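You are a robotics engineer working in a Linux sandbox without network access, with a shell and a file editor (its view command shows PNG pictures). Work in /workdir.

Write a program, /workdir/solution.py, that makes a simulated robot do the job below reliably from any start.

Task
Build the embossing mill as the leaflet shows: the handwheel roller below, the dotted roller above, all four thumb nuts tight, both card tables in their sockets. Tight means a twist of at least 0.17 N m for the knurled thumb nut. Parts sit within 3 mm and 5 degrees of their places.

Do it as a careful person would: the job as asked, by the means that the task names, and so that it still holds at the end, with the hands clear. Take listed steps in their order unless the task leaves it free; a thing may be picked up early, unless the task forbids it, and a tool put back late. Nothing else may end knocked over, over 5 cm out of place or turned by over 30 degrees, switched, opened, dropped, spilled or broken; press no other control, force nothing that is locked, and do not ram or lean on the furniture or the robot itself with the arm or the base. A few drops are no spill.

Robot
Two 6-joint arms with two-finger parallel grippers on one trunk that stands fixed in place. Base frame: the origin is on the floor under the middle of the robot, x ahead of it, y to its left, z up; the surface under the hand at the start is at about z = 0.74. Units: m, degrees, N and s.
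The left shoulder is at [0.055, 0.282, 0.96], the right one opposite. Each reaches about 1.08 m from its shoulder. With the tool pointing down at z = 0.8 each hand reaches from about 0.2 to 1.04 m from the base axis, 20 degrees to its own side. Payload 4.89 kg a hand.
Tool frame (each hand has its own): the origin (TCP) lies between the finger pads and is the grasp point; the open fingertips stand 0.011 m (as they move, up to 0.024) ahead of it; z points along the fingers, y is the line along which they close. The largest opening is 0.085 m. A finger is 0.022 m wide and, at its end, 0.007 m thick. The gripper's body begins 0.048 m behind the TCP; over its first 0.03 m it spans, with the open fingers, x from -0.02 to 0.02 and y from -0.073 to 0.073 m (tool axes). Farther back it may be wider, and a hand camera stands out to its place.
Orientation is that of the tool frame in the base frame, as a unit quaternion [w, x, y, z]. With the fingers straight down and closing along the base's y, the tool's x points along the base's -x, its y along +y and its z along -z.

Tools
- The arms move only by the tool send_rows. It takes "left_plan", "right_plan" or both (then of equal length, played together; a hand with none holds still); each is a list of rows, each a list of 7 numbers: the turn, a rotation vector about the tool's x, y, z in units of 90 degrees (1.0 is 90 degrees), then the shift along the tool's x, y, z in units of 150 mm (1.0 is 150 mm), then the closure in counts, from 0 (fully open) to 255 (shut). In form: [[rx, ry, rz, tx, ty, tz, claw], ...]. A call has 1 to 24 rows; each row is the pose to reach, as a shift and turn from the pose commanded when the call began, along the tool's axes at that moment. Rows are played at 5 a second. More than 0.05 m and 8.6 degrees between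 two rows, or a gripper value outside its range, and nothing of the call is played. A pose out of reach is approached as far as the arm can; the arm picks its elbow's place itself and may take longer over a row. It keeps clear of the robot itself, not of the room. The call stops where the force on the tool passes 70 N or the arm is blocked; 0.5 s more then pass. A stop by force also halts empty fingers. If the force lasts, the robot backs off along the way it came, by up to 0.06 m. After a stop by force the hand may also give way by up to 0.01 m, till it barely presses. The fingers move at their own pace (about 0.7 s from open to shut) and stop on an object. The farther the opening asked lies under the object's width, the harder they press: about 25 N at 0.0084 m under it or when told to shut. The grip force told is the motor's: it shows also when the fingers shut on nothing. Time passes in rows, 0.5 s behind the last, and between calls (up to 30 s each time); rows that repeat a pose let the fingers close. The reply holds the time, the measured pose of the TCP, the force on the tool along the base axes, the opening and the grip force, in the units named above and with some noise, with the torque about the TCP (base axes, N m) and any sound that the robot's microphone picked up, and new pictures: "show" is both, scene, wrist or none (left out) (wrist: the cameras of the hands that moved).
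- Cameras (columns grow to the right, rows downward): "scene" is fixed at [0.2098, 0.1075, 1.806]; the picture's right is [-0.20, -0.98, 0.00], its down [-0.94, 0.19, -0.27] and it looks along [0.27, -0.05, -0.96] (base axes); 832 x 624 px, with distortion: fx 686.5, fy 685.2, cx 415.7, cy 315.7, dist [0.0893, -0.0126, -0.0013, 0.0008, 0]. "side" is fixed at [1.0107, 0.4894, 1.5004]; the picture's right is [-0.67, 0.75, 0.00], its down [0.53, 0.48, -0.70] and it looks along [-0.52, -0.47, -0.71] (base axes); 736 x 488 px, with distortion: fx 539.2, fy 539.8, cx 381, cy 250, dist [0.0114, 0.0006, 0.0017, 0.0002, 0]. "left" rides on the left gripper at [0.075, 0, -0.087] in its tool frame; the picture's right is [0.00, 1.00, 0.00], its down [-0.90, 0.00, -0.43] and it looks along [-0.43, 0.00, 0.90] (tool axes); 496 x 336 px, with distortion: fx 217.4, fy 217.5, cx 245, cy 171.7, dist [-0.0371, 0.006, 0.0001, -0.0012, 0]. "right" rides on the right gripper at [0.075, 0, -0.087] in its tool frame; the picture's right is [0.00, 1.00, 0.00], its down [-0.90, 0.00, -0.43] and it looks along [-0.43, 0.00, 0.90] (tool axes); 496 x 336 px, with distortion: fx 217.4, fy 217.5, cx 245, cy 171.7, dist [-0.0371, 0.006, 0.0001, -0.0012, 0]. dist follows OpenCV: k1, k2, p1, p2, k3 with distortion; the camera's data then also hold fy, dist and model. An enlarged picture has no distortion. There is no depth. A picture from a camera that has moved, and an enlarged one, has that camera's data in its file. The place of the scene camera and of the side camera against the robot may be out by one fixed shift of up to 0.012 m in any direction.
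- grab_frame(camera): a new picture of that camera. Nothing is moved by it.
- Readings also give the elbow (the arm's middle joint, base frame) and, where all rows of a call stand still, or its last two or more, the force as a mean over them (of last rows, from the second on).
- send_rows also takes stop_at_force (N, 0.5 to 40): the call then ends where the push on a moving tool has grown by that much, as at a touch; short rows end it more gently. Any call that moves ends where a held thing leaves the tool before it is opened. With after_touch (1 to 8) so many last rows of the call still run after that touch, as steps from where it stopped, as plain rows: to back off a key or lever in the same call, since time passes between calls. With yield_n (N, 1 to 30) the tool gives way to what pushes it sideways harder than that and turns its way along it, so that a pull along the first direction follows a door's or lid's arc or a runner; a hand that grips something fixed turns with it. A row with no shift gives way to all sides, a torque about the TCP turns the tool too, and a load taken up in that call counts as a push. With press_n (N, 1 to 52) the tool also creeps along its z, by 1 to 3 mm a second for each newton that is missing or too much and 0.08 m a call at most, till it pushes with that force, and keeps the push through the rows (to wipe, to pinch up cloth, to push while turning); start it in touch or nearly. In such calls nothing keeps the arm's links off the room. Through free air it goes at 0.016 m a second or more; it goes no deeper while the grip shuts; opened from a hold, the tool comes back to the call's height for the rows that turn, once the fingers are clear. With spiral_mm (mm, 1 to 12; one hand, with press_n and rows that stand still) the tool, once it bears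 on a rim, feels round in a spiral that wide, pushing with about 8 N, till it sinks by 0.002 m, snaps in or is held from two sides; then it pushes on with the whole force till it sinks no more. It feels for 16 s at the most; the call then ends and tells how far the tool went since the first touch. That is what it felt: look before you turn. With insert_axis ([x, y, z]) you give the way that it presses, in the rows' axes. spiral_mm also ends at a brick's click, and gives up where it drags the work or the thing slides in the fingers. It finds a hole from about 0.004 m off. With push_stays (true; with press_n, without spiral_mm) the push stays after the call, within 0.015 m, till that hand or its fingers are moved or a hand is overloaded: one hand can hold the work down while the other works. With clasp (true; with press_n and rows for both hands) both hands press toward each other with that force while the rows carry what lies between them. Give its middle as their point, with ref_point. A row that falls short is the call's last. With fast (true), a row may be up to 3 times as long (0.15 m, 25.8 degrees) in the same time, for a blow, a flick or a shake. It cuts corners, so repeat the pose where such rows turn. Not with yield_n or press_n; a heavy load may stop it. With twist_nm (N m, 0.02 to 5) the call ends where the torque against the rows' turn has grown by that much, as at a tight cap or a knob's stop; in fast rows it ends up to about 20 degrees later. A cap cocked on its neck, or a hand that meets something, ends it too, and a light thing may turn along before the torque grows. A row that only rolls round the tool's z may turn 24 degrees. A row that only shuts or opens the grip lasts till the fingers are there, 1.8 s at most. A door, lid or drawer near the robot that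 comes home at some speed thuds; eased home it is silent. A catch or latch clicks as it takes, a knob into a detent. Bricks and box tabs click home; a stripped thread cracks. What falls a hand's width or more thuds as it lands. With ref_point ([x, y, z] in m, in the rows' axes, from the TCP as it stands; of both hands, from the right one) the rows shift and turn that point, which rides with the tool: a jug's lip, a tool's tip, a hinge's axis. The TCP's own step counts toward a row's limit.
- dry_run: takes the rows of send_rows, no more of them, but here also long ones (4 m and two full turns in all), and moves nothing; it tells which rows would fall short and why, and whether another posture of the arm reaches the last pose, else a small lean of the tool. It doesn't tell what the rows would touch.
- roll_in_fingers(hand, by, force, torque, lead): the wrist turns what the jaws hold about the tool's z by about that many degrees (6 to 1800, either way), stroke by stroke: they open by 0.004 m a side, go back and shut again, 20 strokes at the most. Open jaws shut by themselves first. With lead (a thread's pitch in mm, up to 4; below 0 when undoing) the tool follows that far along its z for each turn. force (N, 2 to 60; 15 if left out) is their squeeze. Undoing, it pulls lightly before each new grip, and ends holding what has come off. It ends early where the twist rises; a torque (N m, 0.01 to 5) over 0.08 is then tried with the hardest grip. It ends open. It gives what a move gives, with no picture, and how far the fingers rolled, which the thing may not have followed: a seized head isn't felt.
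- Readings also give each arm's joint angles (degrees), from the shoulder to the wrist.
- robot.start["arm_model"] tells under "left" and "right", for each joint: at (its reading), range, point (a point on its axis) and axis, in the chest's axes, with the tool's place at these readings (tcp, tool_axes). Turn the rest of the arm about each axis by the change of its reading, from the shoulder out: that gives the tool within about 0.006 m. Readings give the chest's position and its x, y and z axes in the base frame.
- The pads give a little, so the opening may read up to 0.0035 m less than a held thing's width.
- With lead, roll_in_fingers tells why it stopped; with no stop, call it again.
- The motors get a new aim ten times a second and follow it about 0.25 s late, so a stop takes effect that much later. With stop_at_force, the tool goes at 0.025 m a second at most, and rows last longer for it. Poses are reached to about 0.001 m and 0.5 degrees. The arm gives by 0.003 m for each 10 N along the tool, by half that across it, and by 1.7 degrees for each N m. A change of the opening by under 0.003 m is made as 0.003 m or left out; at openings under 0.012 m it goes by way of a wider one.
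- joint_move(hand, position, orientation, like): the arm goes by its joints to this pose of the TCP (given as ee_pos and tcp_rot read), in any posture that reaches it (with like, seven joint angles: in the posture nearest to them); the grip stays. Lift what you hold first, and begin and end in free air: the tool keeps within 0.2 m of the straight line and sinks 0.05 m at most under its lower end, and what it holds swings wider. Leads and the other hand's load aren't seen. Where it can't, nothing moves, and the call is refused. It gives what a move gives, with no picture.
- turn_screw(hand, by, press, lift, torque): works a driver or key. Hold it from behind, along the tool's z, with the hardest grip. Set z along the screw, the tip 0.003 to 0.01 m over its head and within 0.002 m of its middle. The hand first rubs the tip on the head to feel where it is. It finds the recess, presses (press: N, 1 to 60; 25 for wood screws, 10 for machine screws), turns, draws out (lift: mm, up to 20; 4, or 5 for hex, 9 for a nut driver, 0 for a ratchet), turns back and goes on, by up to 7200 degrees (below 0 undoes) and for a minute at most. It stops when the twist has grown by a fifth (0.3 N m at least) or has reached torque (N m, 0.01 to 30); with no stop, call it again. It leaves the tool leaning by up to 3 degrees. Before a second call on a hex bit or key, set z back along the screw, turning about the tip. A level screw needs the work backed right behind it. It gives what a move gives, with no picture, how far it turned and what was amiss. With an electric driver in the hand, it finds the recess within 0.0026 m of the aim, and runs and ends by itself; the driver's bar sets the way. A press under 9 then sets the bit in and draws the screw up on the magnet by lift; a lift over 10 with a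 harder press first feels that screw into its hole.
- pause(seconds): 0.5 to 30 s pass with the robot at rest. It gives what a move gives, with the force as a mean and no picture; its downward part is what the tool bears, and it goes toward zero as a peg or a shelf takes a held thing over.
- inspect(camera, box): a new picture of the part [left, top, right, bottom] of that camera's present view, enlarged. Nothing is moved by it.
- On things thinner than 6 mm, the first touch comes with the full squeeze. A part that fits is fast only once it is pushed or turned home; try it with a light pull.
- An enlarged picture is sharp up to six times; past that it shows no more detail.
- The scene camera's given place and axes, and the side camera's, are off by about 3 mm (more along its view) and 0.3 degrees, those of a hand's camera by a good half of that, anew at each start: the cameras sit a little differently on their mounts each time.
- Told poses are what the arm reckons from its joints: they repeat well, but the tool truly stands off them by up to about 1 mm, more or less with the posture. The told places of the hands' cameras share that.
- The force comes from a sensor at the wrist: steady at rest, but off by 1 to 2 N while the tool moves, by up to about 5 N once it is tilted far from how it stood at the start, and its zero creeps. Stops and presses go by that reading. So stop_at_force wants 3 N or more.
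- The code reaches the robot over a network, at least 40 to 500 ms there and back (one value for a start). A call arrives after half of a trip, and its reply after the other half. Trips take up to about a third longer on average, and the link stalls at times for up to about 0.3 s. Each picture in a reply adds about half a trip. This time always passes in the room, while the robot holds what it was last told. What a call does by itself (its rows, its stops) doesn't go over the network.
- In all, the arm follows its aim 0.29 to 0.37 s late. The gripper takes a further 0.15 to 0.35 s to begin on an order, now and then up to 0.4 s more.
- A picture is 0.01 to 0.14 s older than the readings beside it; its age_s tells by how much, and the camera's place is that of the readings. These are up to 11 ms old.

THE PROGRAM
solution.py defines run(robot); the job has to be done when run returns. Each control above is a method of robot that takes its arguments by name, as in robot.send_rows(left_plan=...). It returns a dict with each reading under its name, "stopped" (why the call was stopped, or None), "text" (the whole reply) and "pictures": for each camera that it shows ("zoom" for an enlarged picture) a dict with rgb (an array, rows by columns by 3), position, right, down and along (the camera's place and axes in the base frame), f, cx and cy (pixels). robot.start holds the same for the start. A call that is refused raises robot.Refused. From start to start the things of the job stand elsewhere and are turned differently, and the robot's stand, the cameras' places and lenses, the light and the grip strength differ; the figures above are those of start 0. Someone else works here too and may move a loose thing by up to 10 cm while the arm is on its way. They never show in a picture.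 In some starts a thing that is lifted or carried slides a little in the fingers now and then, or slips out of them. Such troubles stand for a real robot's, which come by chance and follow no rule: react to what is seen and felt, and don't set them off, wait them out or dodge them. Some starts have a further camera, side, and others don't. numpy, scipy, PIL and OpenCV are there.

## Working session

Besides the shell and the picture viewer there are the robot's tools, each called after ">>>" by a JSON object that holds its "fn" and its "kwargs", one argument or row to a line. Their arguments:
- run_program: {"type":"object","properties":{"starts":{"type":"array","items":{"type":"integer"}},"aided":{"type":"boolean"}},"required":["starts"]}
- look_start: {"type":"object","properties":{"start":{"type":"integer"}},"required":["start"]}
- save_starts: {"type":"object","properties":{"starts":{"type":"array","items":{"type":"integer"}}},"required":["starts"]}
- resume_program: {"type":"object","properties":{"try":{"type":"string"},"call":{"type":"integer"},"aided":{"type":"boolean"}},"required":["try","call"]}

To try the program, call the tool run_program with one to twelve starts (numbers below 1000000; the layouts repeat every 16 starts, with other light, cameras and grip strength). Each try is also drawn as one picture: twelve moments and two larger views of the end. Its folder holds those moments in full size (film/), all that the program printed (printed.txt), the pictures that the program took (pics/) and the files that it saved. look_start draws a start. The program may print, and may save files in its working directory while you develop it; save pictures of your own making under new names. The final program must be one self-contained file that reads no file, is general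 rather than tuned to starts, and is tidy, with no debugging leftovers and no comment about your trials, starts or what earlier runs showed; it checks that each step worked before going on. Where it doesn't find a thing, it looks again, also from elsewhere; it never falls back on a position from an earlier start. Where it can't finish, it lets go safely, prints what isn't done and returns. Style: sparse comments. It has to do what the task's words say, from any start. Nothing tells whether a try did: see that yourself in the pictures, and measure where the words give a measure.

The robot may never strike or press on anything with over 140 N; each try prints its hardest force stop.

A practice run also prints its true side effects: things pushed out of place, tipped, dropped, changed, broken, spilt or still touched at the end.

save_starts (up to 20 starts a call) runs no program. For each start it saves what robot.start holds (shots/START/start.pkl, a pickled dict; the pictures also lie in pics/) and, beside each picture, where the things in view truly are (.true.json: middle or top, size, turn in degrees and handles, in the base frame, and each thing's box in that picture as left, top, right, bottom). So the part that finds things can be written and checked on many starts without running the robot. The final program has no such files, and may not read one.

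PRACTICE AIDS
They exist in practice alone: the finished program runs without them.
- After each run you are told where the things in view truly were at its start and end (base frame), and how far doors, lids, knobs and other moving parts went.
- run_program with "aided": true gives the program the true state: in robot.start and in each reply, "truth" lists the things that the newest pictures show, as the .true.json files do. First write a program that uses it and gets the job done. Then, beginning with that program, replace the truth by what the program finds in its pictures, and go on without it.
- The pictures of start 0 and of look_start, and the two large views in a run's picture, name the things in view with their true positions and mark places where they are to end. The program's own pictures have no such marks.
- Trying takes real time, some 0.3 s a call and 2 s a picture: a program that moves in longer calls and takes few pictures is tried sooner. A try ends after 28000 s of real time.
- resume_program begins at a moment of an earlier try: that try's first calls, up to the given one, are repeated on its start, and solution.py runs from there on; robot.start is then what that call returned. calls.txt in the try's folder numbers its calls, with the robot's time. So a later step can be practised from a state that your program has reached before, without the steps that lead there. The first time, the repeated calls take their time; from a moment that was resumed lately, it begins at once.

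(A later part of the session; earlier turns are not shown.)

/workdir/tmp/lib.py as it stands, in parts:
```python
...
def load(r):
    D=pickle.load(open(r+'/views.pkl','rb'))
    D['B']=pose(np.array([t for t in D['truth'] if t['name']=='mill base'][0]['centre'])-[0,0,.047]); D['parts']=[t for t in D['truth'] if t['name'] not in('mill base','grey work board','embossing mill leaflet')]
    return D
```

>>> {"fn": "run_program", "kwargs": {
  "starts": [178,179,182,183,184,186,189,190]
}}

```text
start 178: the program ran to its end; ended at 3633 s after 1761 calls; force stops 0; side effects: none; picture: runs/017_start178/film.png
truly, at the start (base frame, m): lower bearing block middle [0.677, 0.386, 0.759], turned -165.0 degrees; lower bearing block middle [0.621, -0.141, 0.759], turned 9.0 degrees; spacer block middle [0.332, 0.149, 0.75], turned -3.0 degrees; spacer block middle [0.559, 0.166, 0.762], turned -77.0 degrees; bearing cap middle [0.562, 0.281, 0.757], turned -98.0 degrees; bearing cap middle [0.467, -0.272, 0.757], turned 52.0 degrees; handwheel roller middle [0.374, -0.179, 0.767], turned -78.0 degrees; dotted roller middle [0.437, 0.155, 0.775], turned -90.0 degrees; card table middle [0.502, 0.359, 0.772], turned 12.0 degrees; card table middle [0.575, -0.319, 0.772], turned 96.0 degrees; knurled thumb nut middle [0.472, 0.262, 0.755], turned 8.0 degrees; knurled thumb nut middle [0.484, 0.085, 0.755], turned 41.0 degrees; knurled thumb nut middle [0.662, -0.35, 0.749], turned 116.0 degrees; knurled thumb nut middle [0.396, 0.051, 0.755], turned 19.0 degrees; mill base middle [0.582, 0.04, 0.796], turned -90.0 degrees; embossing mill leaflet middle [0.835, 0.003, 0.873], turned -88.0 degrees
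truly, at the end (base frame, m): lower bearing block middle [0.581, 0.106, 0.776], turned -90.0 degrees; lower bearing block middle [0.581, -0.035, 0.776], turned 90.0 degrees; spacer block middle [0.581, -0.034, 0.8], turned 90.0 degrees; spacer block middle [0.581, 0.106, 0.8], turned -90.0 degrees; bearing cap middle [0.581, 0.106, 0.821], turned 91.0 degrees; bearing cap middle [0.582, -0.034, 0.821], turned -91.0 degrees; handwheel roller middle [0.581, 0.021, 0.786], turned -90.0 degrees; dotted roller middle [0.581, 0.036, 0.812], turned -90.0 degrees; card table middle [0.623, 0.036, 0.79], turned 90.0 degrees; card table middle [0.539, 0.036, 0.79], turned 91.0 degrees; knurled thumb nut middle [0.553, 0.106, 0.835], turned -4.0 degrees; knurled thumb nut middle [0.609, 0.106, 0.835], turned 2.0 degrees; knurled thumb nut middle [0.609, -0.034, 0.835], turned 153.0 degrees; knurled thumb nut middle [0.553, -0.034, 0.835], turned 5.0 degrees; embossing mill leaflet middle [0.835, 0.003, 0.873], turned -88.0 degrees
the spacer block has moved; trying again
the thumb nut doesn't get tight; trying again
the thumb nut doesn't get tight; trying again
the thumb nut doesn't get tight; trying again
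the thumb nut doesn't get tight; trying again
the thumb nut doesn't get tight; trying again
the thumb nut isn't where it seemed to be; trying again
the thumb nut doesn't get tight; trying again
the thumb nut doesn't get tight; trying again
the thumb nut doesn't get tight; trying again
the thumb nut doesn't get tight; trying again
the thumb nut doesn't get tight; trying again
all parts are fitted and the nuts are tight
clock 3632.9 calls 1761

start 179: the program ran to its end; ended at 3111 s after 1700 calls; force stops 0; side effects: none; picture: runs/017_start179/film.png
truly, at the start (base frame, m): lower bearing block middle [0.605, 0.331, 0.759], turned -13.0 degrees; lower bearing block middle [0.679, -0.209, 0.759], turned 77.0 degrees; spacer block middle [0.516, 0.014, 0.762], turned -56.0 degrees; spacer block middle [0.776, -0.286, 0.762], turned 15.0 degrees; bearing cap middle [0.672, 0.213, 0.757], turned -65.0 degrees; bearing cap middle [0.747, -0.12, 0.757], turned 124.0 degrees; handwheel roller middle [0.49, -0.15, 0.767], turned 99.0 degrees; dotted roller middle [0.537, 0.155, 0.775], turned -90.0 degrees; card table middle [0.732, 0.354, 0.772], turned -92.0 degrees; card table middle [0.653, -0.299, 0.772], turned 165.0 degrees; knurled thumb nut middle [0.556, 0.272, 0.755], turned -95.0 degrees; knurled thumb nut middle [0.718, 0.266, 0.755], turned -178.0 degrees; knurled thumb nut middle [0.557, -0.243, 0.755], turned 96.0 degrees; knurled thumb nut middle [0.592, -0.065, 0.755], turned -100.0 degrees; grey work board middle [0.622, 0.04, 0.759], turned -90.0 degrees; mill base middle [0.682, 0.04, 0.796], turned -90.0 degrees
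truly, at the end (base frame, m): lower bearing block middle [0.679, 0.108, 0.776], turned -89.0 degrees; lower bearing block middle [0.682, -0.032, 0.776], turned 91.0 degrees; spacer block middle [0.682, -0.032, 0.8], turned 91.0 degrees; spacer block middle [0.68, 0.108, 0.8], turned 92.0 degrees; bearing cap middle [0.68, 0.108, 0.821], turned -89.0 degrees; bearing cap middle [0.682, -0.033, 0.821], turned 91.0 degrees; handwheel roller middle [0.681, 0.022, 0.786], turned -89.0 degrees; dotted roller middle [0.681, 0.037, 0.812], turned -89.0 degrees; card table middle [0.723, 0.039, 0.79], turned -88.0 degrees; card table middle [0.638, 0.037, 0.79], turned 91.0 degrees; knurled thumb nut middle [0.707, 0.108, 0.835], turned -153.0 degrees; knurled thumb nut middle [0.651, 0.107, 0.835], turned 112.0 degrees; knurled thumb nut middle [0.654, -0.033, 0.835], turned 3.0 degrees; knurled thumb nut middle [0.71, -0.032, 0.835], turned -115.0 degrees
the fingers met something on their way to the thumb nut; trying again
the thumb nut doesn't get tight; trying again
the thumb nut doesn't get tight; trying again
the thumb nut doesn't get tight; trying again
the thumb nut doesn't get tight; trying again
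the thumb nut doesn't get tight; trying again
the thumb nut doesn't get tight; trying again
the thumb nut doesn't get tight; trying again
the thumb nut doesn't get tight; trying again
the thumb nut doesn't get tight; trying again
the thumb nut doesn't get tight; trying again
the card table has moved; trying again
all parts are fitted and the nuts are tight
clock 3110.5 calls 1700

start 182: the program ran to its end; ended at 2744 s after 1697 calls; force stops 0; side effects: none; picture: runs/017_start182/film.png
truly, at the start (base frame, m): lower bearing block middle [0.479, 0.205, 0.759], turned 4.0 degrees; lower bearing block middle [0.619, -0.216, 0.759], turned 116.0 degrees; spacer block middle [0.693, 0.307, 0.761], turned -98.0 degrees; spacer block middle [0.594, -0.353, 0.76], turned -44.0 degrees; bearing cap middle [0.385, 0.157, 0.757], turned -1.0 degrees; bearing cap middle [0.536, -0.119, 0.757], turned -147.0 degrees; handwheel roller middle [0.437, -0.091, 0.775], turned -90.0 degrees; dotted roller middle [0.437, 0.155, 0.775], turned -90.0 degrees; card table middle [0.559, 0.437, 0.769], turned -112.0 degrees; card table middle [0.471, -0.263, 0.772], turned 161.0 degrees; knurled thumb nut middle [0.391, 0.049, 0.755], turned -89.0 degrees; knurled thumb nut middle [0.677, 0.079, 0.755], turned -56.0 degrees; knurled thumb nut middle [0.361, -0.037, 0.755], turned -119.0 degrees; knurled thumb nut middle [0.699, -0.236, 0.746], turned 45.0 degrees; embossing mill leaflet middle [0.808, 0.026, 0.873], turned -92.0 degrees; mill base middle [0.582, 0.04, 0.796], turned -90.0 degrees
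truly, at the end (base frame, m): lower bearing block middle [0.581, 0.107, 0.776], turned -90.0 degrees; lower bearing block middle [0.581, -0.033, 0.776], turned 90.0 degrees; spacer block middle [0.581, 0.107, 0.8], turned -90.0 degrees; spacer block middle [0.581, -0.034, 0.8], turned -90.0 degrees; bearing cap middle [0.581, 0.107, 0.821], turned 90.0 degrees; bearing cap middle [0.581, -0.034, 0.821], turned 90.0 degrees; handwheel roller middle [0.581, 0.02, 0.786], turned -90.0 degrees; dotted roller middle [0.581, 0.038, 0.812], turned -90.0 degrees; card table middle [0.623, 0.036, 0.79], turned -90.0 degrees; card table middle [0.539, 0.037, 0.79], turned 90.0 degrees; knurled thumb nut middle [0.609, 0.107, 0.835], turned -107.0 degrees; knurled thumb nut middle [0.553, 0.107, 0.835], turned -92.0 degrees; knurled thumb nut middle [0.553, -0.033, 0.835], turned -135.0 degrees; knurled thumb nut middle [0.609, -0.033, 0.835], turned 29.0 degrees
stopped in row 7 (left hand): the held thing left the tool; the commanded pose is now the measured one; trying again
stopped in row 5 (left hand): the held thing left the tool; the commanded pose is now the measured one; trying again
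the thumb nut doesn't get tight; trying again
the thumb nut doesn't get tight; trying again
the thumb nut doesn't get tight; trying again
the thumb nut doesn't get tight; trying again
the thumb nut doesn't get tight; trying again
the thumb nut doesn't get tight; trying again
the thumb nut doesn't get tight; trying again
the thumb nut doesn't get tight; trying again
the thumb nut doesn't get tight; trying again
the thumb nut doesn't get tight; trying again
all parts are fitted and the nuts are tight
clock 2743.5 calls 1697

start 183: the program ran to its end; ended at 2853 s after 1737 calls; force stops 0; side effects: none; picture: runs/017_start183/film.png
truly, at the start (base frame, m): lower bearing block middle [0.552, 0.183, 0.759], turned -99.0 degrees; lower bearing block middle [0.698, -0.227, 0.757], turned 78.0 degrees; spacer block middle [0.358, 0.103, 0.762], turned -118.0 degrees; spacer block middle [0.659, -0.295, 0.762], turned -109.0 degrees; bearing cap middle [0.355, 0.197, 0.756], turned 123.0 degrees; bearing cap middle [0.519, -0.126, 0.757], turned -90.0 degrees; handwheel roller middle [0.437, -0.091, 0.775], turned -90.0 degrees; dotted roller middle [0.437, 0.155, 0.775], turned -90.0 degrees; card table middle [0.574, 0.356, 0.772], turned -45.0 degrees; card table middle [0.537, -0.318, 0.772], turned 131.0 degrees; knurled thumb nut middle [0.439, 0.293, 0.755], turned -23.0 degrees; knurled thumb nut middle [0.686, 0.409, 0.755], turned 126.0 degrees; knurled thumb nut middle [0.623, -0.085, 0.755], turned 2.0 degrees; knurled thumb nut middle [0.482, 0.094, 0.755], turned 92.0 degrees; mill base middle [0.582, 0.04, 0.796], turned -90.0 degrees; grey work board middle [0.522, 0.04, 0.759], turned -90.0 degrees
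truly, at the end (base frame, m): lower bearing block middle [0.581, 0.107, 0.776], turned -90.0 degrees; lower bearing block middle [0.581, -0.033, 0.776], turned 90.0 degrees; spacer block middle [0.581, 0.107, 0.8], turned 90.0 degrees; spacer block middle [0.581, -0.033, 0.8], turned 90.0 degrees; bearing cap middle [0.581, 0.107, 0.821], turned -90.0 degrees; bearing cap middle [0.581, -0.033, 0.821], turned -90.0 degrees; handwheel roller middle [0.581, 0.022, 0.786], turned -90.0 degrees; dotted roller middle [0.581, 0.037, 0.812], turned 90.0 degrees; card table middle [0.539, 0.037, 0.79], turned -89.0 degrees; card table middle [0.623, 0.037, 0.79], turned 90.0 degrees; knurled thumb nut middle [0.553, -0.033, 0.835], turned -7.0 degrees; knurled thumb nut middle [0.553, 0.107, 0.835], turned 89.0 degrees; knurled thumb nut middle [0.609, -0.033, 0.835], turned 29.0 degrees; knurled thumb nut middle [0.609, 0.107, 0.835], turned 77.0 degrees
stopped in row 5 (left hand): the held thing left the tool; the commanded pose is now the measured one; trying again
the spacer block has moved; trying again
stopped in row 4 (left hand): the held thing left the tool; the commanded pose is now the measured one; trying again
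the thumb nut doesn't get tight; trying again
the thumb nut doesn't get tight; trying again
the thumb nut doesn't get tight; trying again
the thumb nut doesn't get tight; trying again
the thumb nut doesn't get tight; trying again
the thumb nut doesn't get tight; trying again
the thumb nut doesn't get tight; trying again
the thumb nut doesn't get tight; trying again
the thumb nut doesn't get tight; trying again
the thumb nut doesn't get tight; trying again
the thumb nut isn't where it seemed to be; trying again
the thumb nut doesn't get tight; trying again
all parts are fitted and the nuts are tight
clock 2853.0 calls 1737

start 184: the program ran to its end; ended at 3600 s after 1930 calls; force stops 0; side effects: none; picture: runs/017_start184/film.png
truly, at the start (base frame, m): lower bearing block middle [0.332, 0.101, 0.759], turned 1.0 degrees; lower bearing block middle [0.488, -0.351, 0.75], turned -91.0 degrees; spacer block middle [0.528, 0.401, 0.762], turned 17.0 degrees; spacer block middle [0.618, -0.109, 0.762], turned -174.0 degrees; bearing cap middle [0.652, 0.357, 0.754], turned 139.0 degrees; bearing cap middle [0.459, -0.246, 0.757], turned -166.0 degrees; handwheel roller middle [0.329, -0.134, 0.767], turned -77.0 degrees; dotted roller middle [0.387, 0.155, 0.775], turned -90.0 degrees; card table middle [0.505, 0.282, 0.772], turned 107.0 degrees; card table middle [0.604, -0.282, 0.772], turned 104.0 degrees; knurled thumb nut middle [0.441, 0.184, 0.755], turned -46.0 degrees; knurled thumb nut middle [0.337, 0.202, 0.755], turned 129.0 degrees; knurled thumb nut middle [0.413, 0.044, 0.755], turned -39.0 degrees; knurled thumb nut middle [0.542, -0.215, 0.755], turned -81.0 degrees; mill base middle [0.532, 0.04, 0.796], turned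 -90.0 degrees; embossing mill leaflet middle [0.789, -0.037, 0.873], turned -88.0 degrees
truly, at the end (base frame, m): lower bearing block middle [0.531, 0.11, 0.776], turned 90.0 degrees; lower bearing block middle [0.531, -0.031, 0.776], turned -90.0 degrees; spacer block middle [0.531, 0.11, 0.8], turned 90.0 degrees; spacer block middle [0.532, -0.031, 0.8], turned -89.0 degrees; bearing cap middle [0.531, 0.11, 0.821], turned -90.0 degrees; bearing cap middle [0.531, -0.03, 0.821], turned -90.0 degrees; handwheel roller middle [0.531, 0.025, 0.786], turned -90.0 degrees; dotted roller middle [0.531, 0.04, 0.812], turned 90.0 degrees; card table middle [0.452, -0.24, 0.772], turned 180.0 degrees; card table middle [0.604, -0.282, 0.772], turned 104.0 degrees; knurled thumb nut middle [0.504, 0.11, 0.835], turned 10.0 degrees; knurled thumb nut middle [0.56, 0.109, 0.838], turned 149.0 degrees; knurled thumb nut middle [0.559, -0.031, 0.835], turned -45.0 degrees; knurled thumb nut middle [0.503, -0.03, 0.835], turned -77.0 degrees; mill base middle [0.531, 0.04, 0.796], turned -90.0 degrees; grey work board middle [0.472, 0.04, 0.759], turned -90.0 degrees
stopped in row 5 (right hand): the held thing left the tool; the commanded pose is now the measured one; trying again
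stopped in row 5 (right hand): the held thing left the tool; the commanded pose is now the measured one; trying again
the thumb nut doesn't get tight; trying again
stopped in row 5 (left hand): the held thing left the tool; the commanded pose is now the measured one; trying again
stopped in row 5 (left hand): the held thing left the tool; the commanded pose is now the measured one; trying again
the thumb nut isn't where it seemed to be; trying again
the thumb nut doesn't go into its place; trying again
the thumb nut doesn't go into its place; trying again
the thumb nut doesn't go into its place; trying again
the thumb nut isn't where it seemed to be; trying again
the thumb nut isn't where it seemed to be; trying again
the thumb nut isn't where it seemed to be; trying again
the thumb nut doesn't get tight; trying again
stopped in row 5 (left hand): the held thing left the tool; the commanded pose is now the measured one; trying again
the thumb nut isn't where it seemed to be; trying again
the thumb nut isn't where it seemed to be; trying again
the thumb nut isn't where it seemed to be; trying again
the thumb nut doesn't get tight; trying again
stopped in row 5 (left hand): the held thing left the tool; the commanded pose is now the measured one; trying again
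stopped in row 5 (left hand): the held thing left the tool; the commanded pose is now the measured one; trying again
the thumb nut doesn't get tight; trying again
Traceback (most recent call last):
  File "solution.py", line 1716, in run
    _run(DEV['rec'])
    ~~~~^^^^^^^^^^^^
  File "solution.py", line 1598, in run
    step()
    ~~~~^^
  File "solution.py", line 1586, in build
    self.fit_all(kind)
    ~~~~~~~~~~~~^^^^^^
  File "solution.py", line 1572, in fit_all
    self.search(kind, troubles)
    ~~~~~~~~~~~^^^^^^^^^^^^^^^^
  File "solution.py", line 1737, in _limited
    raise Abort('too many troubles')
<run_path>.Abort: too many troubles

clock 3600.1 calls 1930

start 186: the program ran to its end; ended at 3468 s after 1548 calls; force stops 0; side effects: none; picture: runs/017_start186/film.png
truly, at the start (base frame, m): lower bearing block middle [0.252, 0.135, 0.758], turned -135.0 degrees; lower bearing block middle [0.41, -0.21, 0.759], turned -2.0 degrees; spacer block middle [0.351, 0.303, 0.762], turned 68.0 degrees; spacer block middle [0.253, -0.135, 0.762], turned -49.0 degrees; bearing cap middle [0.577, 0.281, 0.757], turned -82.0 degrees; bearing cap middle [0.482, -0.166, 0.757], turned -63.0 degrees; handwheel roller middle [0.337, -0.091, 0.775], turned -90.0 degrees; dotted roller middle [0.337, 0.155, 0.775], turned -90.0 degrees; card table middle [0.564, 0.388, 0.772], turned -18.0 degrees; card table middle [0.526, -0.352, 0.77], turned -52.0 degrees; knurled thumb nut middle [0.444, -0.076, 0.755], turned 97.0 degrees; knurled thumb nut middle [0.406, 0.225, 0.755], turned -92.0 degrees; knurled thumb nut middle [0.343, -0.251, 0.755], turned -57.0 degrees; knurled thumb nut middle [0.382, 0.082, 0.755], turned -98.0 degrees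; embossing mill leaflet middle [0.706, -0.021, 0.873], turned -92.0 degrees; mill base middle [0.482, 0.04, 0.796], turned -90.0 degrees
truly, at the end (base frame, m): lower bearing block middle [0.483, 0.11, 0.776], turned -91.0 degrees; lower bearing block middle [0.482, -0.031, 0.776], turned -90.0 degrees; spacer block middle [0.482, 0.11, 0.8], turned 90.0 degrees; spacer block middle [0.482, -0.031, 0.8], turned -90.0 degrees; bearing cap middle [0.482, 0.11, 0.821], turned -90.0 degrees; bearing cap middle [0.482, -0.031, 0.821], turned 90.0 degrees; handwheel roller middle [0.482, 0.023, 0.786], turned -90.0 degrees; dotted roller middle [0.482, 0.04, 0.812], turned 90.0 degrees; card table middle [0.564, 0.388, 0.772], turned -18.0 degrees; card table middle [0.527, -0.354, 0.77], turned -51.0 degrees; knurled thumb nut middle [0.51, -0.03, 0.835], turned 38.0 degrees; knurled thumb nut middle [0.51, 0.11, 0.839], turned -153.0 degrees; knurled thumb nut middle [0.454, -0.03, 0.835], turned -58.0 degrees; knurled thumb nut middle [0.382, 0.082, 0.755], turned -98.0 degrees; mill base middle [0.482, 0.04, 0.796], turned -90.0 degrees; grey work board middle [0.422, 0.04, 0.759], turned -90.0 degrees
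no handwheel roller is to be seen; trying again
no handwheel roller is to be seen; trying again
no spacer block is to be seen; trying again
the spacer block has moved; trying again
the spacer block has moved; trying again
the spacer block has moved; trying again
the spacer block isn't where it seemed to be; trying again
the spacer block isn't where it seemed to be; trying again
the spacer block isn't where it seemed to be; trying again
the spacer block isn't where it seemed to be; trying again
the spacer block isn't where it seemed to be; trying again
the spacer block isn't where it seemed to be; trying again
the spacer block isn't where it seemed to be; trying again
the spacer block has moved; trying again
the spacer block isn't where it seemed to be; trying again
the spacer block isn't where it seemed to be; trying again
the spacer block isn't where it seemed to be; trying again
the spacer block isn't where it seemed to be; trying again
the spacer block isn't where it seemed to be; trying again
the thumb nut doesn't get tight; trying again
the thumb nut doesn't get tight; trying again
Traceback (most recent call last):
  File "solution.py", line 1716, in run
    _run(DEV['rec'])
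    ~~~~^^^^^^^^^^^^
  File "solution.py", line 1598, in run
    step()
    ~~~~^^
  File "solution.py", line 1586, in build
    self.fit_all(kind)
    ~~~~~~~~~~~~^^^^^^
  File "solution.py", line 1572, in fit_all
    self.search(kind, troubles)
    ~~~~~~~~~~~^^^^^^^^^^^^^^^^
  File "solution.py", line 1737, in _limited
    raise Abort('too many troubles')
<run_path>.Abort: too many troubles

clock 3468.5 calls 1548

start 189: the program ran to its end; ended at 3346 s after 1903 calls; force stops 0; side effects: none; picture: runs/017_start189/film.png
truly, at the start (base frame, m): lower bearing block middle [0.782, 0.309, 0.759], turned -100.0 degrees; lower bearing block middle [0.543, -0.249, 0.759], turned -131.0 degrees; spacer block middle [0.55, 0.348, 0.762], turned 178.0 degrees; spacer block middle [0.692, 0.157, 0.762], turned 90.0 degrees; bearing cap middle [0.48, 0.245, 0.757], turned -167.0 degrees; bearing cap middle [0.635, -0.186, 0.757], turned -142.0 degrees; handwheel roller middle [0.537, -0.091, 0.775], turned -90.0 degrees; dotted roller middle [0.537, 0.155, 0.775], turned -90.0 degrees; card table middle [0.77, 0.429, 0.771], turned -102.0 degrees; card table middle [0.61, -0.383, 0.76], turned -31.0 degrees; knurled thumb nut middle [0.779, 0.167, 0.755], turned -73.0 degrees; knurled thumb nut middle [0.659, 0.434, 0.746], turned 117.0 degrees; knurled thumb nut middle [0.778, 0.008, 0.755], turned -93.0 degrees; knurled thumb nut middle [0.446, -0.122, 0.751], turned 93.0 degrees; grey work board middle [0.622, 0.04, 0.759], turned -90.0 degrees; mill base middle [0.682, 0.04, 0.796], turned -90.0 degrees
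truly, at the end (base frame, m): lower bearing block middle [0.682, 0.108, 0.776], turned -90.0 degrees; lower bearing block middle [0.682, -0.032, 0.776], turned -90.0 degrees; spacer block middle [0.682, 0.108, 0.8], turned -90.0 degrees; spacer block middle [0.682, -0.032, 0.8], turned -90.0 degrees; bearing cap middle [0.682, 0.108, 0.821], turned -90.0 degrees; bearing cap middle [0.682, -0.032, 0.821], turned -90.0 degrees; handwheel roller middle [0.682, 0.021, 0.786], turned -90.0 degrees; dotted roller middle [0.682, 0.038, 0.812], turned -90.0 degrees; card table middle [0.702, 0.219, 0.772], turned 180.0 degrees; card table middle [0.676, -0.22, 0.769], turned -90.0 degrees; knurled thumb nut middle [0.71, 0.108, 0.837], turned -80.0 degrees; knurled thumb nut middle [0.71, -0.032, 0.835], turned 6.0 degrees; knurled thumb nut middle [0.654, -0.032, 0.835], turned -102.0 degrees; knurled thumb nut middle [0.654, 0.108, 0.835], turned -35.0 degrees; mill base middle [0.682, 0.038, 0.796], turned -90.0 degrees; grey work board middle [0.622, 0.039, 0.759], turned -90.0 degrees
the fingers missed the thumb nut; trying again
the thumb nut doesn't get tight; trying again
stopped in row 5 (left hand): the held thing left the tool; the commanded pose is now the measured one; trying again
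the thumb nut doesn't get tight; trying again
stopped in row 5 (left hand): the held thing left the tool; the commanded pose is now the measured one; trying again
stopped in row 5 (left hand): the held thing left the tool; the commanded pose is now the measured one; trying again
the thumb nut doesn't go into its place; trying again
the thumb nut isn't where it seemed to be; trying again
the thumb nut isn't where it seemed to be; trying again
the thumb nut isn't where it seemed to be; trying again
the thumb nut isn't where it seemed to be; trying again
the thumb nut isn't where it seemed to be; trying again
stopped in row 5 (left hand): the held thing left the tool; the commanded pose is now the measured one; trying again
the thumb nut isn't where it seemed to be; trying again
the thumb nut doesn't get tight; trying again
the thumb nut isn't where it seemed to be; trying again
the thumb nut isn't where it seemed to be; trying again
stopped in row 5 (left hand): the held thing left the tool; the commanded pose is now the measured one; trying again
stopped in row 5 (left hand): the held thing left the tool; the commanded pose is now the measured one; trying again
stopped in row 5 (left hand): the held thing left the tool; the commanded pose is now the measured one; trying again
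the thumb nut doesn't get tight; trying again
Traceback (most recent call last):
  File "solution.py", line 1716, in run
    _run(DEV['rec'])
    ~~~~^^^^^^^^^^^^
  File "solution.py", line 1598, in run
    step()
    ~~~~^^
  File "solution.py", line 1586, in build
    self.fit_all(kind)
    ~~~~~~~~~~~~^^^^^^
  File "solution.py", line 1572, in fit_all
    self.search(kind, troubles)
    ~~~~~~~~~~~^^^^^^^^^^^^^^^^
  File "solution.py", line 1737, in _limited
    raise Abort('too many troubles')
<run_path>.Abort: too many troubles

clock 3345.4 calls 1903

start 190: the program ran to its end; ended at 3615 s after 1928 calls; force stops 0; side effects: none; picture: runs/017_start190/film.png
truly, at the start (base frame, m): lower bearing block middle [0.412, 0.274, 0.759], turned 86.0 degrees; lower bearing block middle [0.365, -0.268, 0.759], turned -146.0 degrees; spacer block middle [0.51, 0.201, 0.762], turned -52.0 degrees; spacer block middle [0.429, -0.123, 0.762], turned -46.0 degrees; bearing cap middle [0.463, 0.448, 0.75], turned -149.0 degrees; bearing cap middle [0.338, 0.049, 0.757], turned -88.0 degrees; handwheel roller middle [0.337, -0.091, 0.775], turned -90.0 degrees; dotted roller middle [0.337, 0.155, 0.775], turned -90.0 degrees; card table middle [0.497, 0.365, 0.772], turned 0.0 degrees; card table middle [0.489, -0.261, 0.772], turned 36.0 degrees; knurled thumb nut middle [0.601, 0.362, 0.746], turned -136.0 degrees; knurled thumb nut middle [0.38, 0.352, 0.755], turned -45.0 degrees; knurled thumb nut middle [0.381, 0.135, 0.755], turned -136.0 degrees; knurled thumb nut middle [0.577, -0.126, 0.755], turned -115.0 degrees; embossing mill leaflet middle [0.744, 0.062, 0.873], turned -88.0 degrees; mill base middle [0.482, 0.04, 0.796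], turned -90.0 degrees
truly, at the end (base frame, m): lower bearing block middle [0.481, 0.106, 0.776], turned 90.0 degrees; lower bearing block middle [0.48, -0.034, 0.776], turned -90.0 degrees; spacer block middle [0.481, 0.106, 0.8], turned 90.0 degrees; spacer block middle [0.481, -0.034, 0.8], turned -90.0 degrees; bearing cap middle [0.481, 0.106, 0.821], turned 90.0 degrees; bearing cap middle [0.48, -0.033, 0.821], turned 90.0 degrees; handwheel roller middle [0.481, 0.021, 0.786], turned -90.0 degrees; dotted roller middle [0.481, 0.037, 0.812], turned 90.0 degrees; card table middle [0.522, 0.037, 0.79], turned -90.0 degrees; card table middle [0.438, 0.036, 0.79], turned 90.0 degrees; knurled thumb nut middle [0.453, 0.106, 0.835], turned -135.0 degrees; knurled thumb nut middle [0.509, 0.106, 0.835], turned -79.0 degrees; knurled thumb nut middle [0.453, -0.034, 0.835], turned -118.0 degrees; knurled thumb nut middle [0.509, -0.034, 0.835], turned -137.0 degrees
stopped in row 4 (right hand): the held thing left the tool; the commanded pose is now the measured one; trying again
stopped in row 4 (left hand): the held thing left the tool; the commanded pose is now the measured one; trying again
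stopped in row 5 (left hand): the held thing left the tool; the commanded pose is now the measured one; trying again
stopped in row 5 (left hand): the held thing left the tool; the commanded pose is now the measured one; trying again
the thumb nut isn't where it seemed to be; trying again
the thumb nut doesn't get tight; trying again
the thumb nut doesn't get tight; trying again
the thumb nut doesn't get tight; trying again
the thumb nut doesn't get tight; trying again
the thumb nut doesn't get tight; trying again
the thumb nut doesn't get tight; trying again
the thumb nut doesn't get tight; trying again
the thumb nut doesn't get tight; trying again
the thumb nut doesn't get tight; trying again
the thumb nut doesn't get tight; trying again
the thumb nut doesn't get tight; trying again
all parts are fitted and the nuts are tight
clock 3615.0 calls 1928
```

```bash
cd /workdir; for r in 178 179 182 183 190; do echo $r; awk '/ tighten \[/{printf "%s %s%s%s ", $1,$4,$5,$6; n=0} /twist_nm/{n++; h=$5} /TROUBLE tighten/{print h, n, "FAIL"} /seen_in_place thumb/{print h, n, "ok"}' runs/017_start$r/log.txt | tr '\n' ';'; echo; done; awk '/ tighten \[/{c++} c==1' runs/017_start178/log.txt | head -60 | cut -c1-200
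```

```text
178
353 [-28.-70.86.5] r 9 ok;424 [-28.70.86.5] l 14 FAIL;535 [-28.70.86.5] l 14 FAIL;646 [-28.70.86.5] l 14 FAIL;757 [-28.70.86.5] l 14 FAIL;868 [-28.70.86.5] l 14 FAIL;979 [-28.70.86.5] l 2 ok;1062 [28.-70. r 9 ok;1133 [28.70.86.5] l 14 FAIL;1244 [28.70.86.5] l 14 FAIL;1355 [28.70.86.5] l 14 FAIL;1466 [28.70.86.5] l 14 FAIL;1577 [28.70.86.5] l 14 FAIL;1688 [28.70.86.5] l 2 ok;
179
300 [28.-70. r 9 ok;371 [-28.70.86.5] l 14 FAIL;483 [-28.70.86.5] l 14 FAIL;595 [-28.70.86.5] l 14 FAIL;707 [-28.70.86.5] l 14 FAIL;819 [-28.70.86.5] l 14 FAIL;931 [-28.70.86.5] l 2 ok;973 [28.70.86.5] l 14 FAIL;1085 [28.70.86.5] l 14 FAIL;1197 [28.70.86.5] l 14 FAIL;1309 [28.70.86.5] l 14 FAIL;1421 [28.70.86.5] l 14 FAIL;1533 [28.70.86.5] l 2 ok;1576 [-28.-70.86.5] r 9 ok;
182
372 [-28.70.86.5] l 14 FAIL;484 [-28.70.86.5] l 14 FAIL;596 [-28.70.86.5] l 14 FAIL;708 [-28.70.86.5] l 14 FAIL;820 [-28.70.86.5] l 14 FAIL;932 [-28.70.86.5] l 2 ok;975 [28.70.86.5] l 14 FAIL;1087 [28.70.86.5] l 14 FAIL;1199 [28.70.86.5] l 14 FAIL;1311 [28.70.86.5] l 14 FAIL;1397 [28.70.86.5] l 14 FAIL;1483 [28.70.86.5] l 2 ok;1526 [28.-70. r 9 ok;1596 [-28.-70.86.5] r 9 ok;
183
359 [28.-70. r 9 ok;464 [28.70.86.5] l 14 FAIL;576 [28.70.86.5] l 14 FAIL;662 [28.70.86.5] l 14 FAIL;748 [28.70.86.5] l 14 FAIL;860 [28.70.86.5] l 14 FAIL;946 [28.70.86.5] l 2 ok;988 [-28.70.86.5] l 14 FAIL;1074 [-28.70.86.5] l 14 FAIL;1186 [-28.70.86.5] l 14 FAIL;1272 [-28.70.86.5] l 14 FAIL;1358 [-28.70.86.5] l 14 FAIL;1470 [-28.70.86.5] l 2 ok;1529 [-28.-70.86.5] l 14 FAIL;1640 [-28.-70.86.5] r 8 ok;
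190
436 [28.-70. r 9 ok;522 [-28.70.86.5] l 14 FAIL;633 [-28.70.86.5] l 14 FAIL;744 [-28.70.86.5] l 14 FAIL;855 [-28.70.86.5] l 14 FAIL;966 [-28.70.86.5] l 14 FAIL;1077 [-28.70.86.5] l 2 ok;1119 [28.70.86.5] l 14 FAIL;1230 [28.70.86.5] l 14 FAIL;1342 [28.70.86.5] l 14 FAIL;1453 [28.70.86.5] l 14 FAIL;1564 [28.70.86.5] l 14 FAIL;1676 [28.70.86.5] l 2 ok;1719 [-28.-70.86.5] l 14 FAIL;1830 [-28.-70.86.5] r 8 ok;
 353    757   tighten [-28.  -70.   86.5]
 354    758    - send r 2  [-27.8 -70.3 146.7] z[ -0.2   0.2 -57.3] h90.3 w30.5 g0 [0.  0.2 0. ] 
 355    758      fit tighten s0.76 d[-0.5 -0.1  1.3] a0.0
 356    762    - send r 8 {'stop_at_force': 6} [-28.  -69.7 113.8] z[ -0.2   0.2 -57.3] h90.3 w30.5 g0 [ 0.6 -0.1 -0.3] 
 357    763    - send r 1  [-27.9 -69.7 113.9] z[ -0.2   0.2 -57.3] h90.3 w30.5 g0 [ 0.7 -0.3 -0.3] 
 358    766    - send r 8  [-27.9 -69.7 114. ] z[ -0.3   0.1 -57.3] h-94.2 w30.5 g0 [ 0.2  0.1 -0.4] 
 359    768    - send r 1  [-27.9 -69.2 114.1] z[ -0.3   0.2 -57.3] h-94.2 w21.6 g35 [0.4 2.5 0.4] 
 360    771    - send r 13 {'twist_nm': 0.15} [-28.2 -69.  113.3] z[  0.2   0.3 -57.3] h-29.1 w21.6 g35 [2.4 4.9 0.2] 
 361    773    - send r 1  [-28.1 -69.  113.3] z[  0.2   0.3 -57.3] h-29.3 w30.5 g0 [ 1.9 -0.1  0.2] 
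 362    777    - send r 13  [-28.3 -70.3 113.1] z[ -0.1   0.1 -57.3] h-94.0 w30.5 g0 [ 0.4  0.4 -1. ] 
 363    779    - send r 1  [-27.9 -69.1 113.2] z[ -0.1   0.3 -57.3] h-94.0 w22.1 g36 [2.2 3.3 0. ] 
 364    783    - send r 13 {'twist_nm': 0.15} [-28.1 -69.1 112.4] z[ -0.2   0.3 -57.3] h-28.7 w22.1 g36 [ 0.   2.3 -0.4] 
 365    785    - send r 1  [-27.7 -70.1 112.3] z[ -0.2   0.3 -57.3] h-29.0 w30.7 g0 [ 0.7  0.2 -0.3] 
 366    789    - send r 13  [-27.9 -70.  112.3] z[ -0.2  -0.  -57.3] h-94.4 w30.7 g0 [ 1.4  0.2 -0.9] 
 367    791    - send r 1  [-27.6 -69.3 112.5] z[ -0.2   0.1 -57.3] h-94.4 w22.1 g35 [ 1.5  2.  -0.1] 
 368    794    - send r 13 {'twist_nm': 0.15} [-27.8 -69.  111.2] z[ -0.    0.2 -57.3] h-29.1 w22.1 g35 [1.7 4.1 0.4] 
 369    796    - send r 1  [-27.8 -69.  111.2] z[  0.1   0.2 -57.3] h-29.6 w30.7 g0 [0.7 0.  0.3] 
 370    800    - send r 13  [-28.  -70.2 111.3] z[  0.2   0.2 -57.3] h-94.0 w30.7 g0 [ 0.8 -0.5  0.7] 
 371    802    - send r 1  [-27.9 -69.5 111.5] z[  0.2   0.4 -57.3] h-94.0 w22.1 g34 [0.7 3.4 0.5] 
 372    806    - send r 13 {'twist_nm': 0.15} [-27.9 -69.1 110.4] z[ -0.2   0.1 -57.3] h-29.0 w22.1 g35 [-0.3  2.2  0.4] 
 373    808    - send r 1  [-27.6 -70.1 110.6] z[ -0.1   0.2 -57.3] h-28.9 w30.7 g0 [ 1.3 -0.1 -0.1] 
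 374    812    - send r 13  [-27.7 -70.2 110.5] z[ -0.1  -0.1 -57.3] h-94.2 w30.7 g0 [ 0.8 -0.3  0.4] 
 375    814    - send r 1  [-27.7 -69.3 110.7] z[ -0.1   0.2 -57.3] h-94.2 w21.6 g34 [3.5 2.  0.2] 
 376    818    - send r 13 {'twist_nm': 0.15} [-27.8 -68.9 109.9] z[  0.1   0.5 -57.3] h-29.3 w21.6 g34 [2.4 4.3 0.3] 
 377    820    - send r 1  [-27.8 -69.  109.9] z[  0.    0.6 -57.3] h-29.6 w30.5 g0 [ 1.4 -0.4  0.1] 
 378    824    - send r 13  [-28.3 -70.2 110.1] z[ -0.2   0.1 -57.3] h-94.1 w30.5 g0 [ 0.7 -0.7  0.5] 
 379    826    - send r 1  [-28.  -69.5 110.1] z[ -0.2   0.3 -57.3] h-94.1 w21.1 g34 [1.3 1.7 0.7] 
 380    830    - send r 13 {'twist_nm': 0.15} [-28.  -69.3 109.1] z[  0.    0.1 -57.3] h-28.9 w21.1 g35 [1.  0.  0.6] 
 381    831    - send r 1  [-28.  -69.3 109.1] z[  0.    0.1 -57.3] h-28.9 w30.5 g0 [1.5 0.1 0.5] 
 382    835    - send r 13  [-27.7 -69.7 108.8] z[  0.1   0.2 -57.3] h-94.2 w30.5 g0 [ 1.2 -0.2 -0.8] 
 383    837    - send r 1  [-27.7 -69.3 108.7] z[  0.1   0.3 -57.3] h-94.2 w21.6 g36 [ 1.3  2.  -0.3] 
 384    841    - send r 13 {'twist_nm': 0.15} [-28.1 -69.3 107.9] z[ -0.1   0.2 -57.3] h-29.1 w21.6 g36 [2.1 3.7 0.4] 
 385    843    - send r 1  [-28.1 -69.3 107.9] z[  0.    0.1 -57.3] h-29.4 w30.7 g0 [ 1.1 -0.6  0.5] 
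 386    846    - send r 13  [-28.  -69.9 108.1] z[  0.1   0.1 -57.3] h-93.9 w30.7 g0 [1.1 0.3 0.2] 
 387    848    - send r 1  [-28.  -69.4 108.3] z[  0.1   0.2 -57.3] h-93.9 w22.1 g35 [0.8 2.8 0. ] 
 388    850    - send r 13 {'twist_nm': 0.15} [-28.1 -69.5 108.1] z[  0.1  -0.1 -57.3] h168.7 w21.6 g35 [0.8 0.4 0.1] stopped in row 7 (right hand): the torque grew by the amount asked; the commanded 
 389    852    - send r 1  [-28.1 -69.5 108.1] z[  0.1  -0.1 -57.3] h170.4 w30.5 g0 [1.2 0.3 0.1] 
 390    855    - send r 5  [-28.1 -69.4 108.1] z[ -0.1   0.2 -57.3] h-93.9 w30.5 g0 [0.7 0.  0. ] 
 391    856    - send r 1  [-28.1 -69.4 108.1] z[ -0.1   0.2 -57.3] h-93.9 w22.1 g36 [1.2 0.1 0. ] 
 392    859    - send r 23 {'twist_nm': 0.18} [-28.2 -69.4 108.3] z[ -0.1   0.1 -57.3] h-115.1 w21.1 g34 [-0.2 -0.5  0.9] stopped in row 6 (right hand): the torque grew by the amount asked; the comman
 393    861    - send r 1  [-28.2 -69.5 108.3] z[ -0.1   0.1 -57.3] h-114.8 w30.5 g0 [ 0.6  0.  -0.3] 
 394    862    - send r 1  [-28.2 -69.4 108.3] z[ -0.1   0.1 -57.3] h-94.0 w30.5 g0 [1.1 0.3 0.6] 
 395    864    - send r 1  [-28.2 -69.5 108.4] z[ -0.1   0.1 -57.3] h-94.1 w22.1 g36 [ 0.6 -0.3  2.1] 
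 396    868    - send r 16  [-28.2 -69.2 108.2] z[  0.    0.  -57.3] h-153.8 w21.6 g35 [ 1.6 -0.3  0.8] 
 397    870    - send r 1  [-28.2 -69.2 108.2] z[  0.    0.  -57.3] h-154.0 w30.7 g0 [ 1.9 -0.6  0.7] 
 398    872    - send r 4  [-28.5 -69.2 143. ] z[  0.    0.  -57.3] h-154.0 w30.7 g0 [ 1.6 -0.3 -0.4] 
 399    874   - send r 2  [-28.4 -69.2 142.9] z[  0.    0.  -57.3] h-154.0 w30.7 g0 [ 1.8 -0.4 -0.5] 
 399    874   seen_in_place thumb nut [-28.  -70.   86.5]
 400    874      fit seen_in_place s0.70 d[ 0.2 -0.4  0.2] a1.0
 400    874   = seen_in_place True cpu 0.1
 400    874  fit_one thumb nut 0.0000
 401    879   - send r 16  [ 178.  -381.3  350.5] z[ -0.1   0.4 -57.3] h90.0 w30.5 g0 [ 2.2 -0.2  0.2] 
 401    879   examine <thumb nut [-109.8  223.6    5.7] z[ 3.3 -8.3 56.6] h90.0 s0.57>
 403    883    - send l 12  [-42.8 223.4 148.5] z[-16.7   0.3 -54.8] h90.0 w85.2 g0 [ 1.2  0.1 -0.1] 
 405    887    - send l 6  [-135.6  223.4  162.2] z[ 17.6  -0.1 -54.5] h90.0 w85.2 g0 [ 0.9 -1.4 -0.6] 
 406    887      identified <thumb nut [-109.3  221.7    6.6] z[ 0.  -0.1 57.3] h90.1 s0.56>
 406    887   = examine <thumb nut [-109.3  221.7    6.6] z[ 0.  -0.1 57.3] h90.1 s0.56> cpu 2.4
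 406    887   plan thumb nut [-109.3  221.7    6.6] z[ 0.  -0.1 57.3] h90.1 . . 0.0000
 407    887   = plan <cost 1 w22/38 at[-0.   0.  20.9] tilt0 goal [-28.   70.1  92.5] z[ 0.   0.  57.3] h90.0> cpu 0.3
 407    887   pick <thumb nut [-109.3  221.7    6.6] z[ 0.  -0.1 57.3] h90.1 s0.56> <cost 1 w22/38 at[-0.   0.  20.9] tilt0 goal [-28.   70.1  92.5] z[ 0.   0.  57.3] h90.0>
```

```bash
cd /workdir && python3 - <<'E'
import pickle,numpy as np
D=pickle.load(open('runs/017_start178/rec.pkl','rb'))
for i in range(427,446):
    n,kw,o=D['calls'][i]
    if n=='send_rows': print(i+1,len(kw['left_plan']),round(kw['left_plan'][-1][2]*90),o['left_joint angles'],o['stopped'], [l for l in o['text'].split('\n') if 'short' in l or 'reach' in l])
for h in ('left','right'): print(h,{k:v[-1] for k,v in D['start']['arm_model'][h].items()})
E
```

```text
428 1 0 [18.9, 22.7, 0.0, 106.3, 128.9, 90.2, 18.8] None []
429 8 -169 [18.9, 22.7, 0.0, 106.3, 128.7, 90.1, 175.5] None ['left hand out of reach, approached as far as the arm can: row 8 (row 8: joint 6 at its end (1 is at the shoulder); short by 0.001 m and 12.0 degrees)']
430 1 0 [18.9, 22.7, 0.0, 106.3, 128.7, 90.0, 175.4] None []
431 13 295 [18.8, 22.7, 0.0, 106.4, 129.1, 89.9, -119.7] None []
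432 1 0 [18.7, 22.7, 0.0, 106.4, 129.2, 89.8, -120.0] None []
433 2 -30 [18.7, 22.7, 0.0, 106.5, 129.3, 89.8, -89.9] None []
434 1 0 [18.8, 22.8, 0.0, 106.2, 128.7, 90.1, -89.8] None []
435 13 295 [19.0, 22.8, 0.0, 106.4, 129.2, 90.3, -175.3] None ['left hand out of reach, approached as far as the arm can: row 4 (row 4: joint 6 at its end (1 is at the shoulder); short by 0.001 m and 5.0 degrees)']
436 1 0 [18.9, 22.9, 0.0, 106.2, 128.8, 89.9, -175.6] None []
437 2 26 [19.1, 22.8, 0.0, 106.5, 129.3, 90.4, -175.3] None ['left hand out of reach, approached as far as the arm can: row 1 (row 1: joint 6 at its end (1 is at the shoulder); short by 0.001 m and 13.0 degrees)']
438 1 0 [19.1, 22.8, 0.0, 106.4, 129.2, 90.5, -175.3] None []
439 13 295 [19.1, 22.8, 0.0, 106.4, 129.2, 90.5, -175.3] None ['left hand out of reach, approached as far as the arm can: row 1 (row 1: joint 6 at its end (1 is at the shoulder); short by 0.001 m and 23.0 degrees)']
440 1 0 [19.1, 22.8, 0.0, 106.5, 129.3, 90.4, -175.4] None []
441 2 25 [19.2, 22.8, 0.0, 106.4, 129.2, 90.4, -175.2] None ['left hand out of reach, approached as far as the arm can: row 1 (row 1: joint 6 at its end (1 is at the shoulder); short by 0.001 m and 13.0 degrees)']
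442 1 0 [19.1, 22.8, 0.0, 106.4, 129.2, 90.6, -175.2] None []
443 13 295 [19.2, 22.8, 0.0, 106.4, 129.2, 90.7, -175.6] None ['left hand out of reach, approached as far as the arm can: row 1 (row 1: joint 6 at its end (1 is at the shoulder); short by 0.001 m and 23.0 degrees)']
444 1 0 [19.1, 22.8, 0.0, 106.4, 129.2, 90.6, -175.7] None []
445 2 26 [19.3, 22.8, 0.0, 106.3, 129.2, 90.6, -175.6] None ['left hand out of reach, approached as far as the arm can: row 1 (row 1: joint 6 at its end (1 is at the shoulder); short by 0.001 m and 13.0 degrees)']
446 1 0 [19.3, 23.0, 0.0, 106.0, 128.6, 91.0, -175.4] None []
left {'at': 2.45, 'range': [-175.0, 175.0], 'point': [0.674, 0.2599, 0.2319], 'axis': [-0.0002, 0.0003, 1.0], 'slides': False, 'tcp': 0.0898, 'tool_axes': [0.0002, -0.0003, -1.0]}
right {'at': -2.61, 'range': [-175.0, 175.0], 'point': [0.6461, -0.3126, 0.1759], 'axis': [0.0001, -0.0004, -1.0], 'slides': False, 'tcp': 0.0338, 'tool_axes': [0.0001, -0.0004, -1.0]}
```

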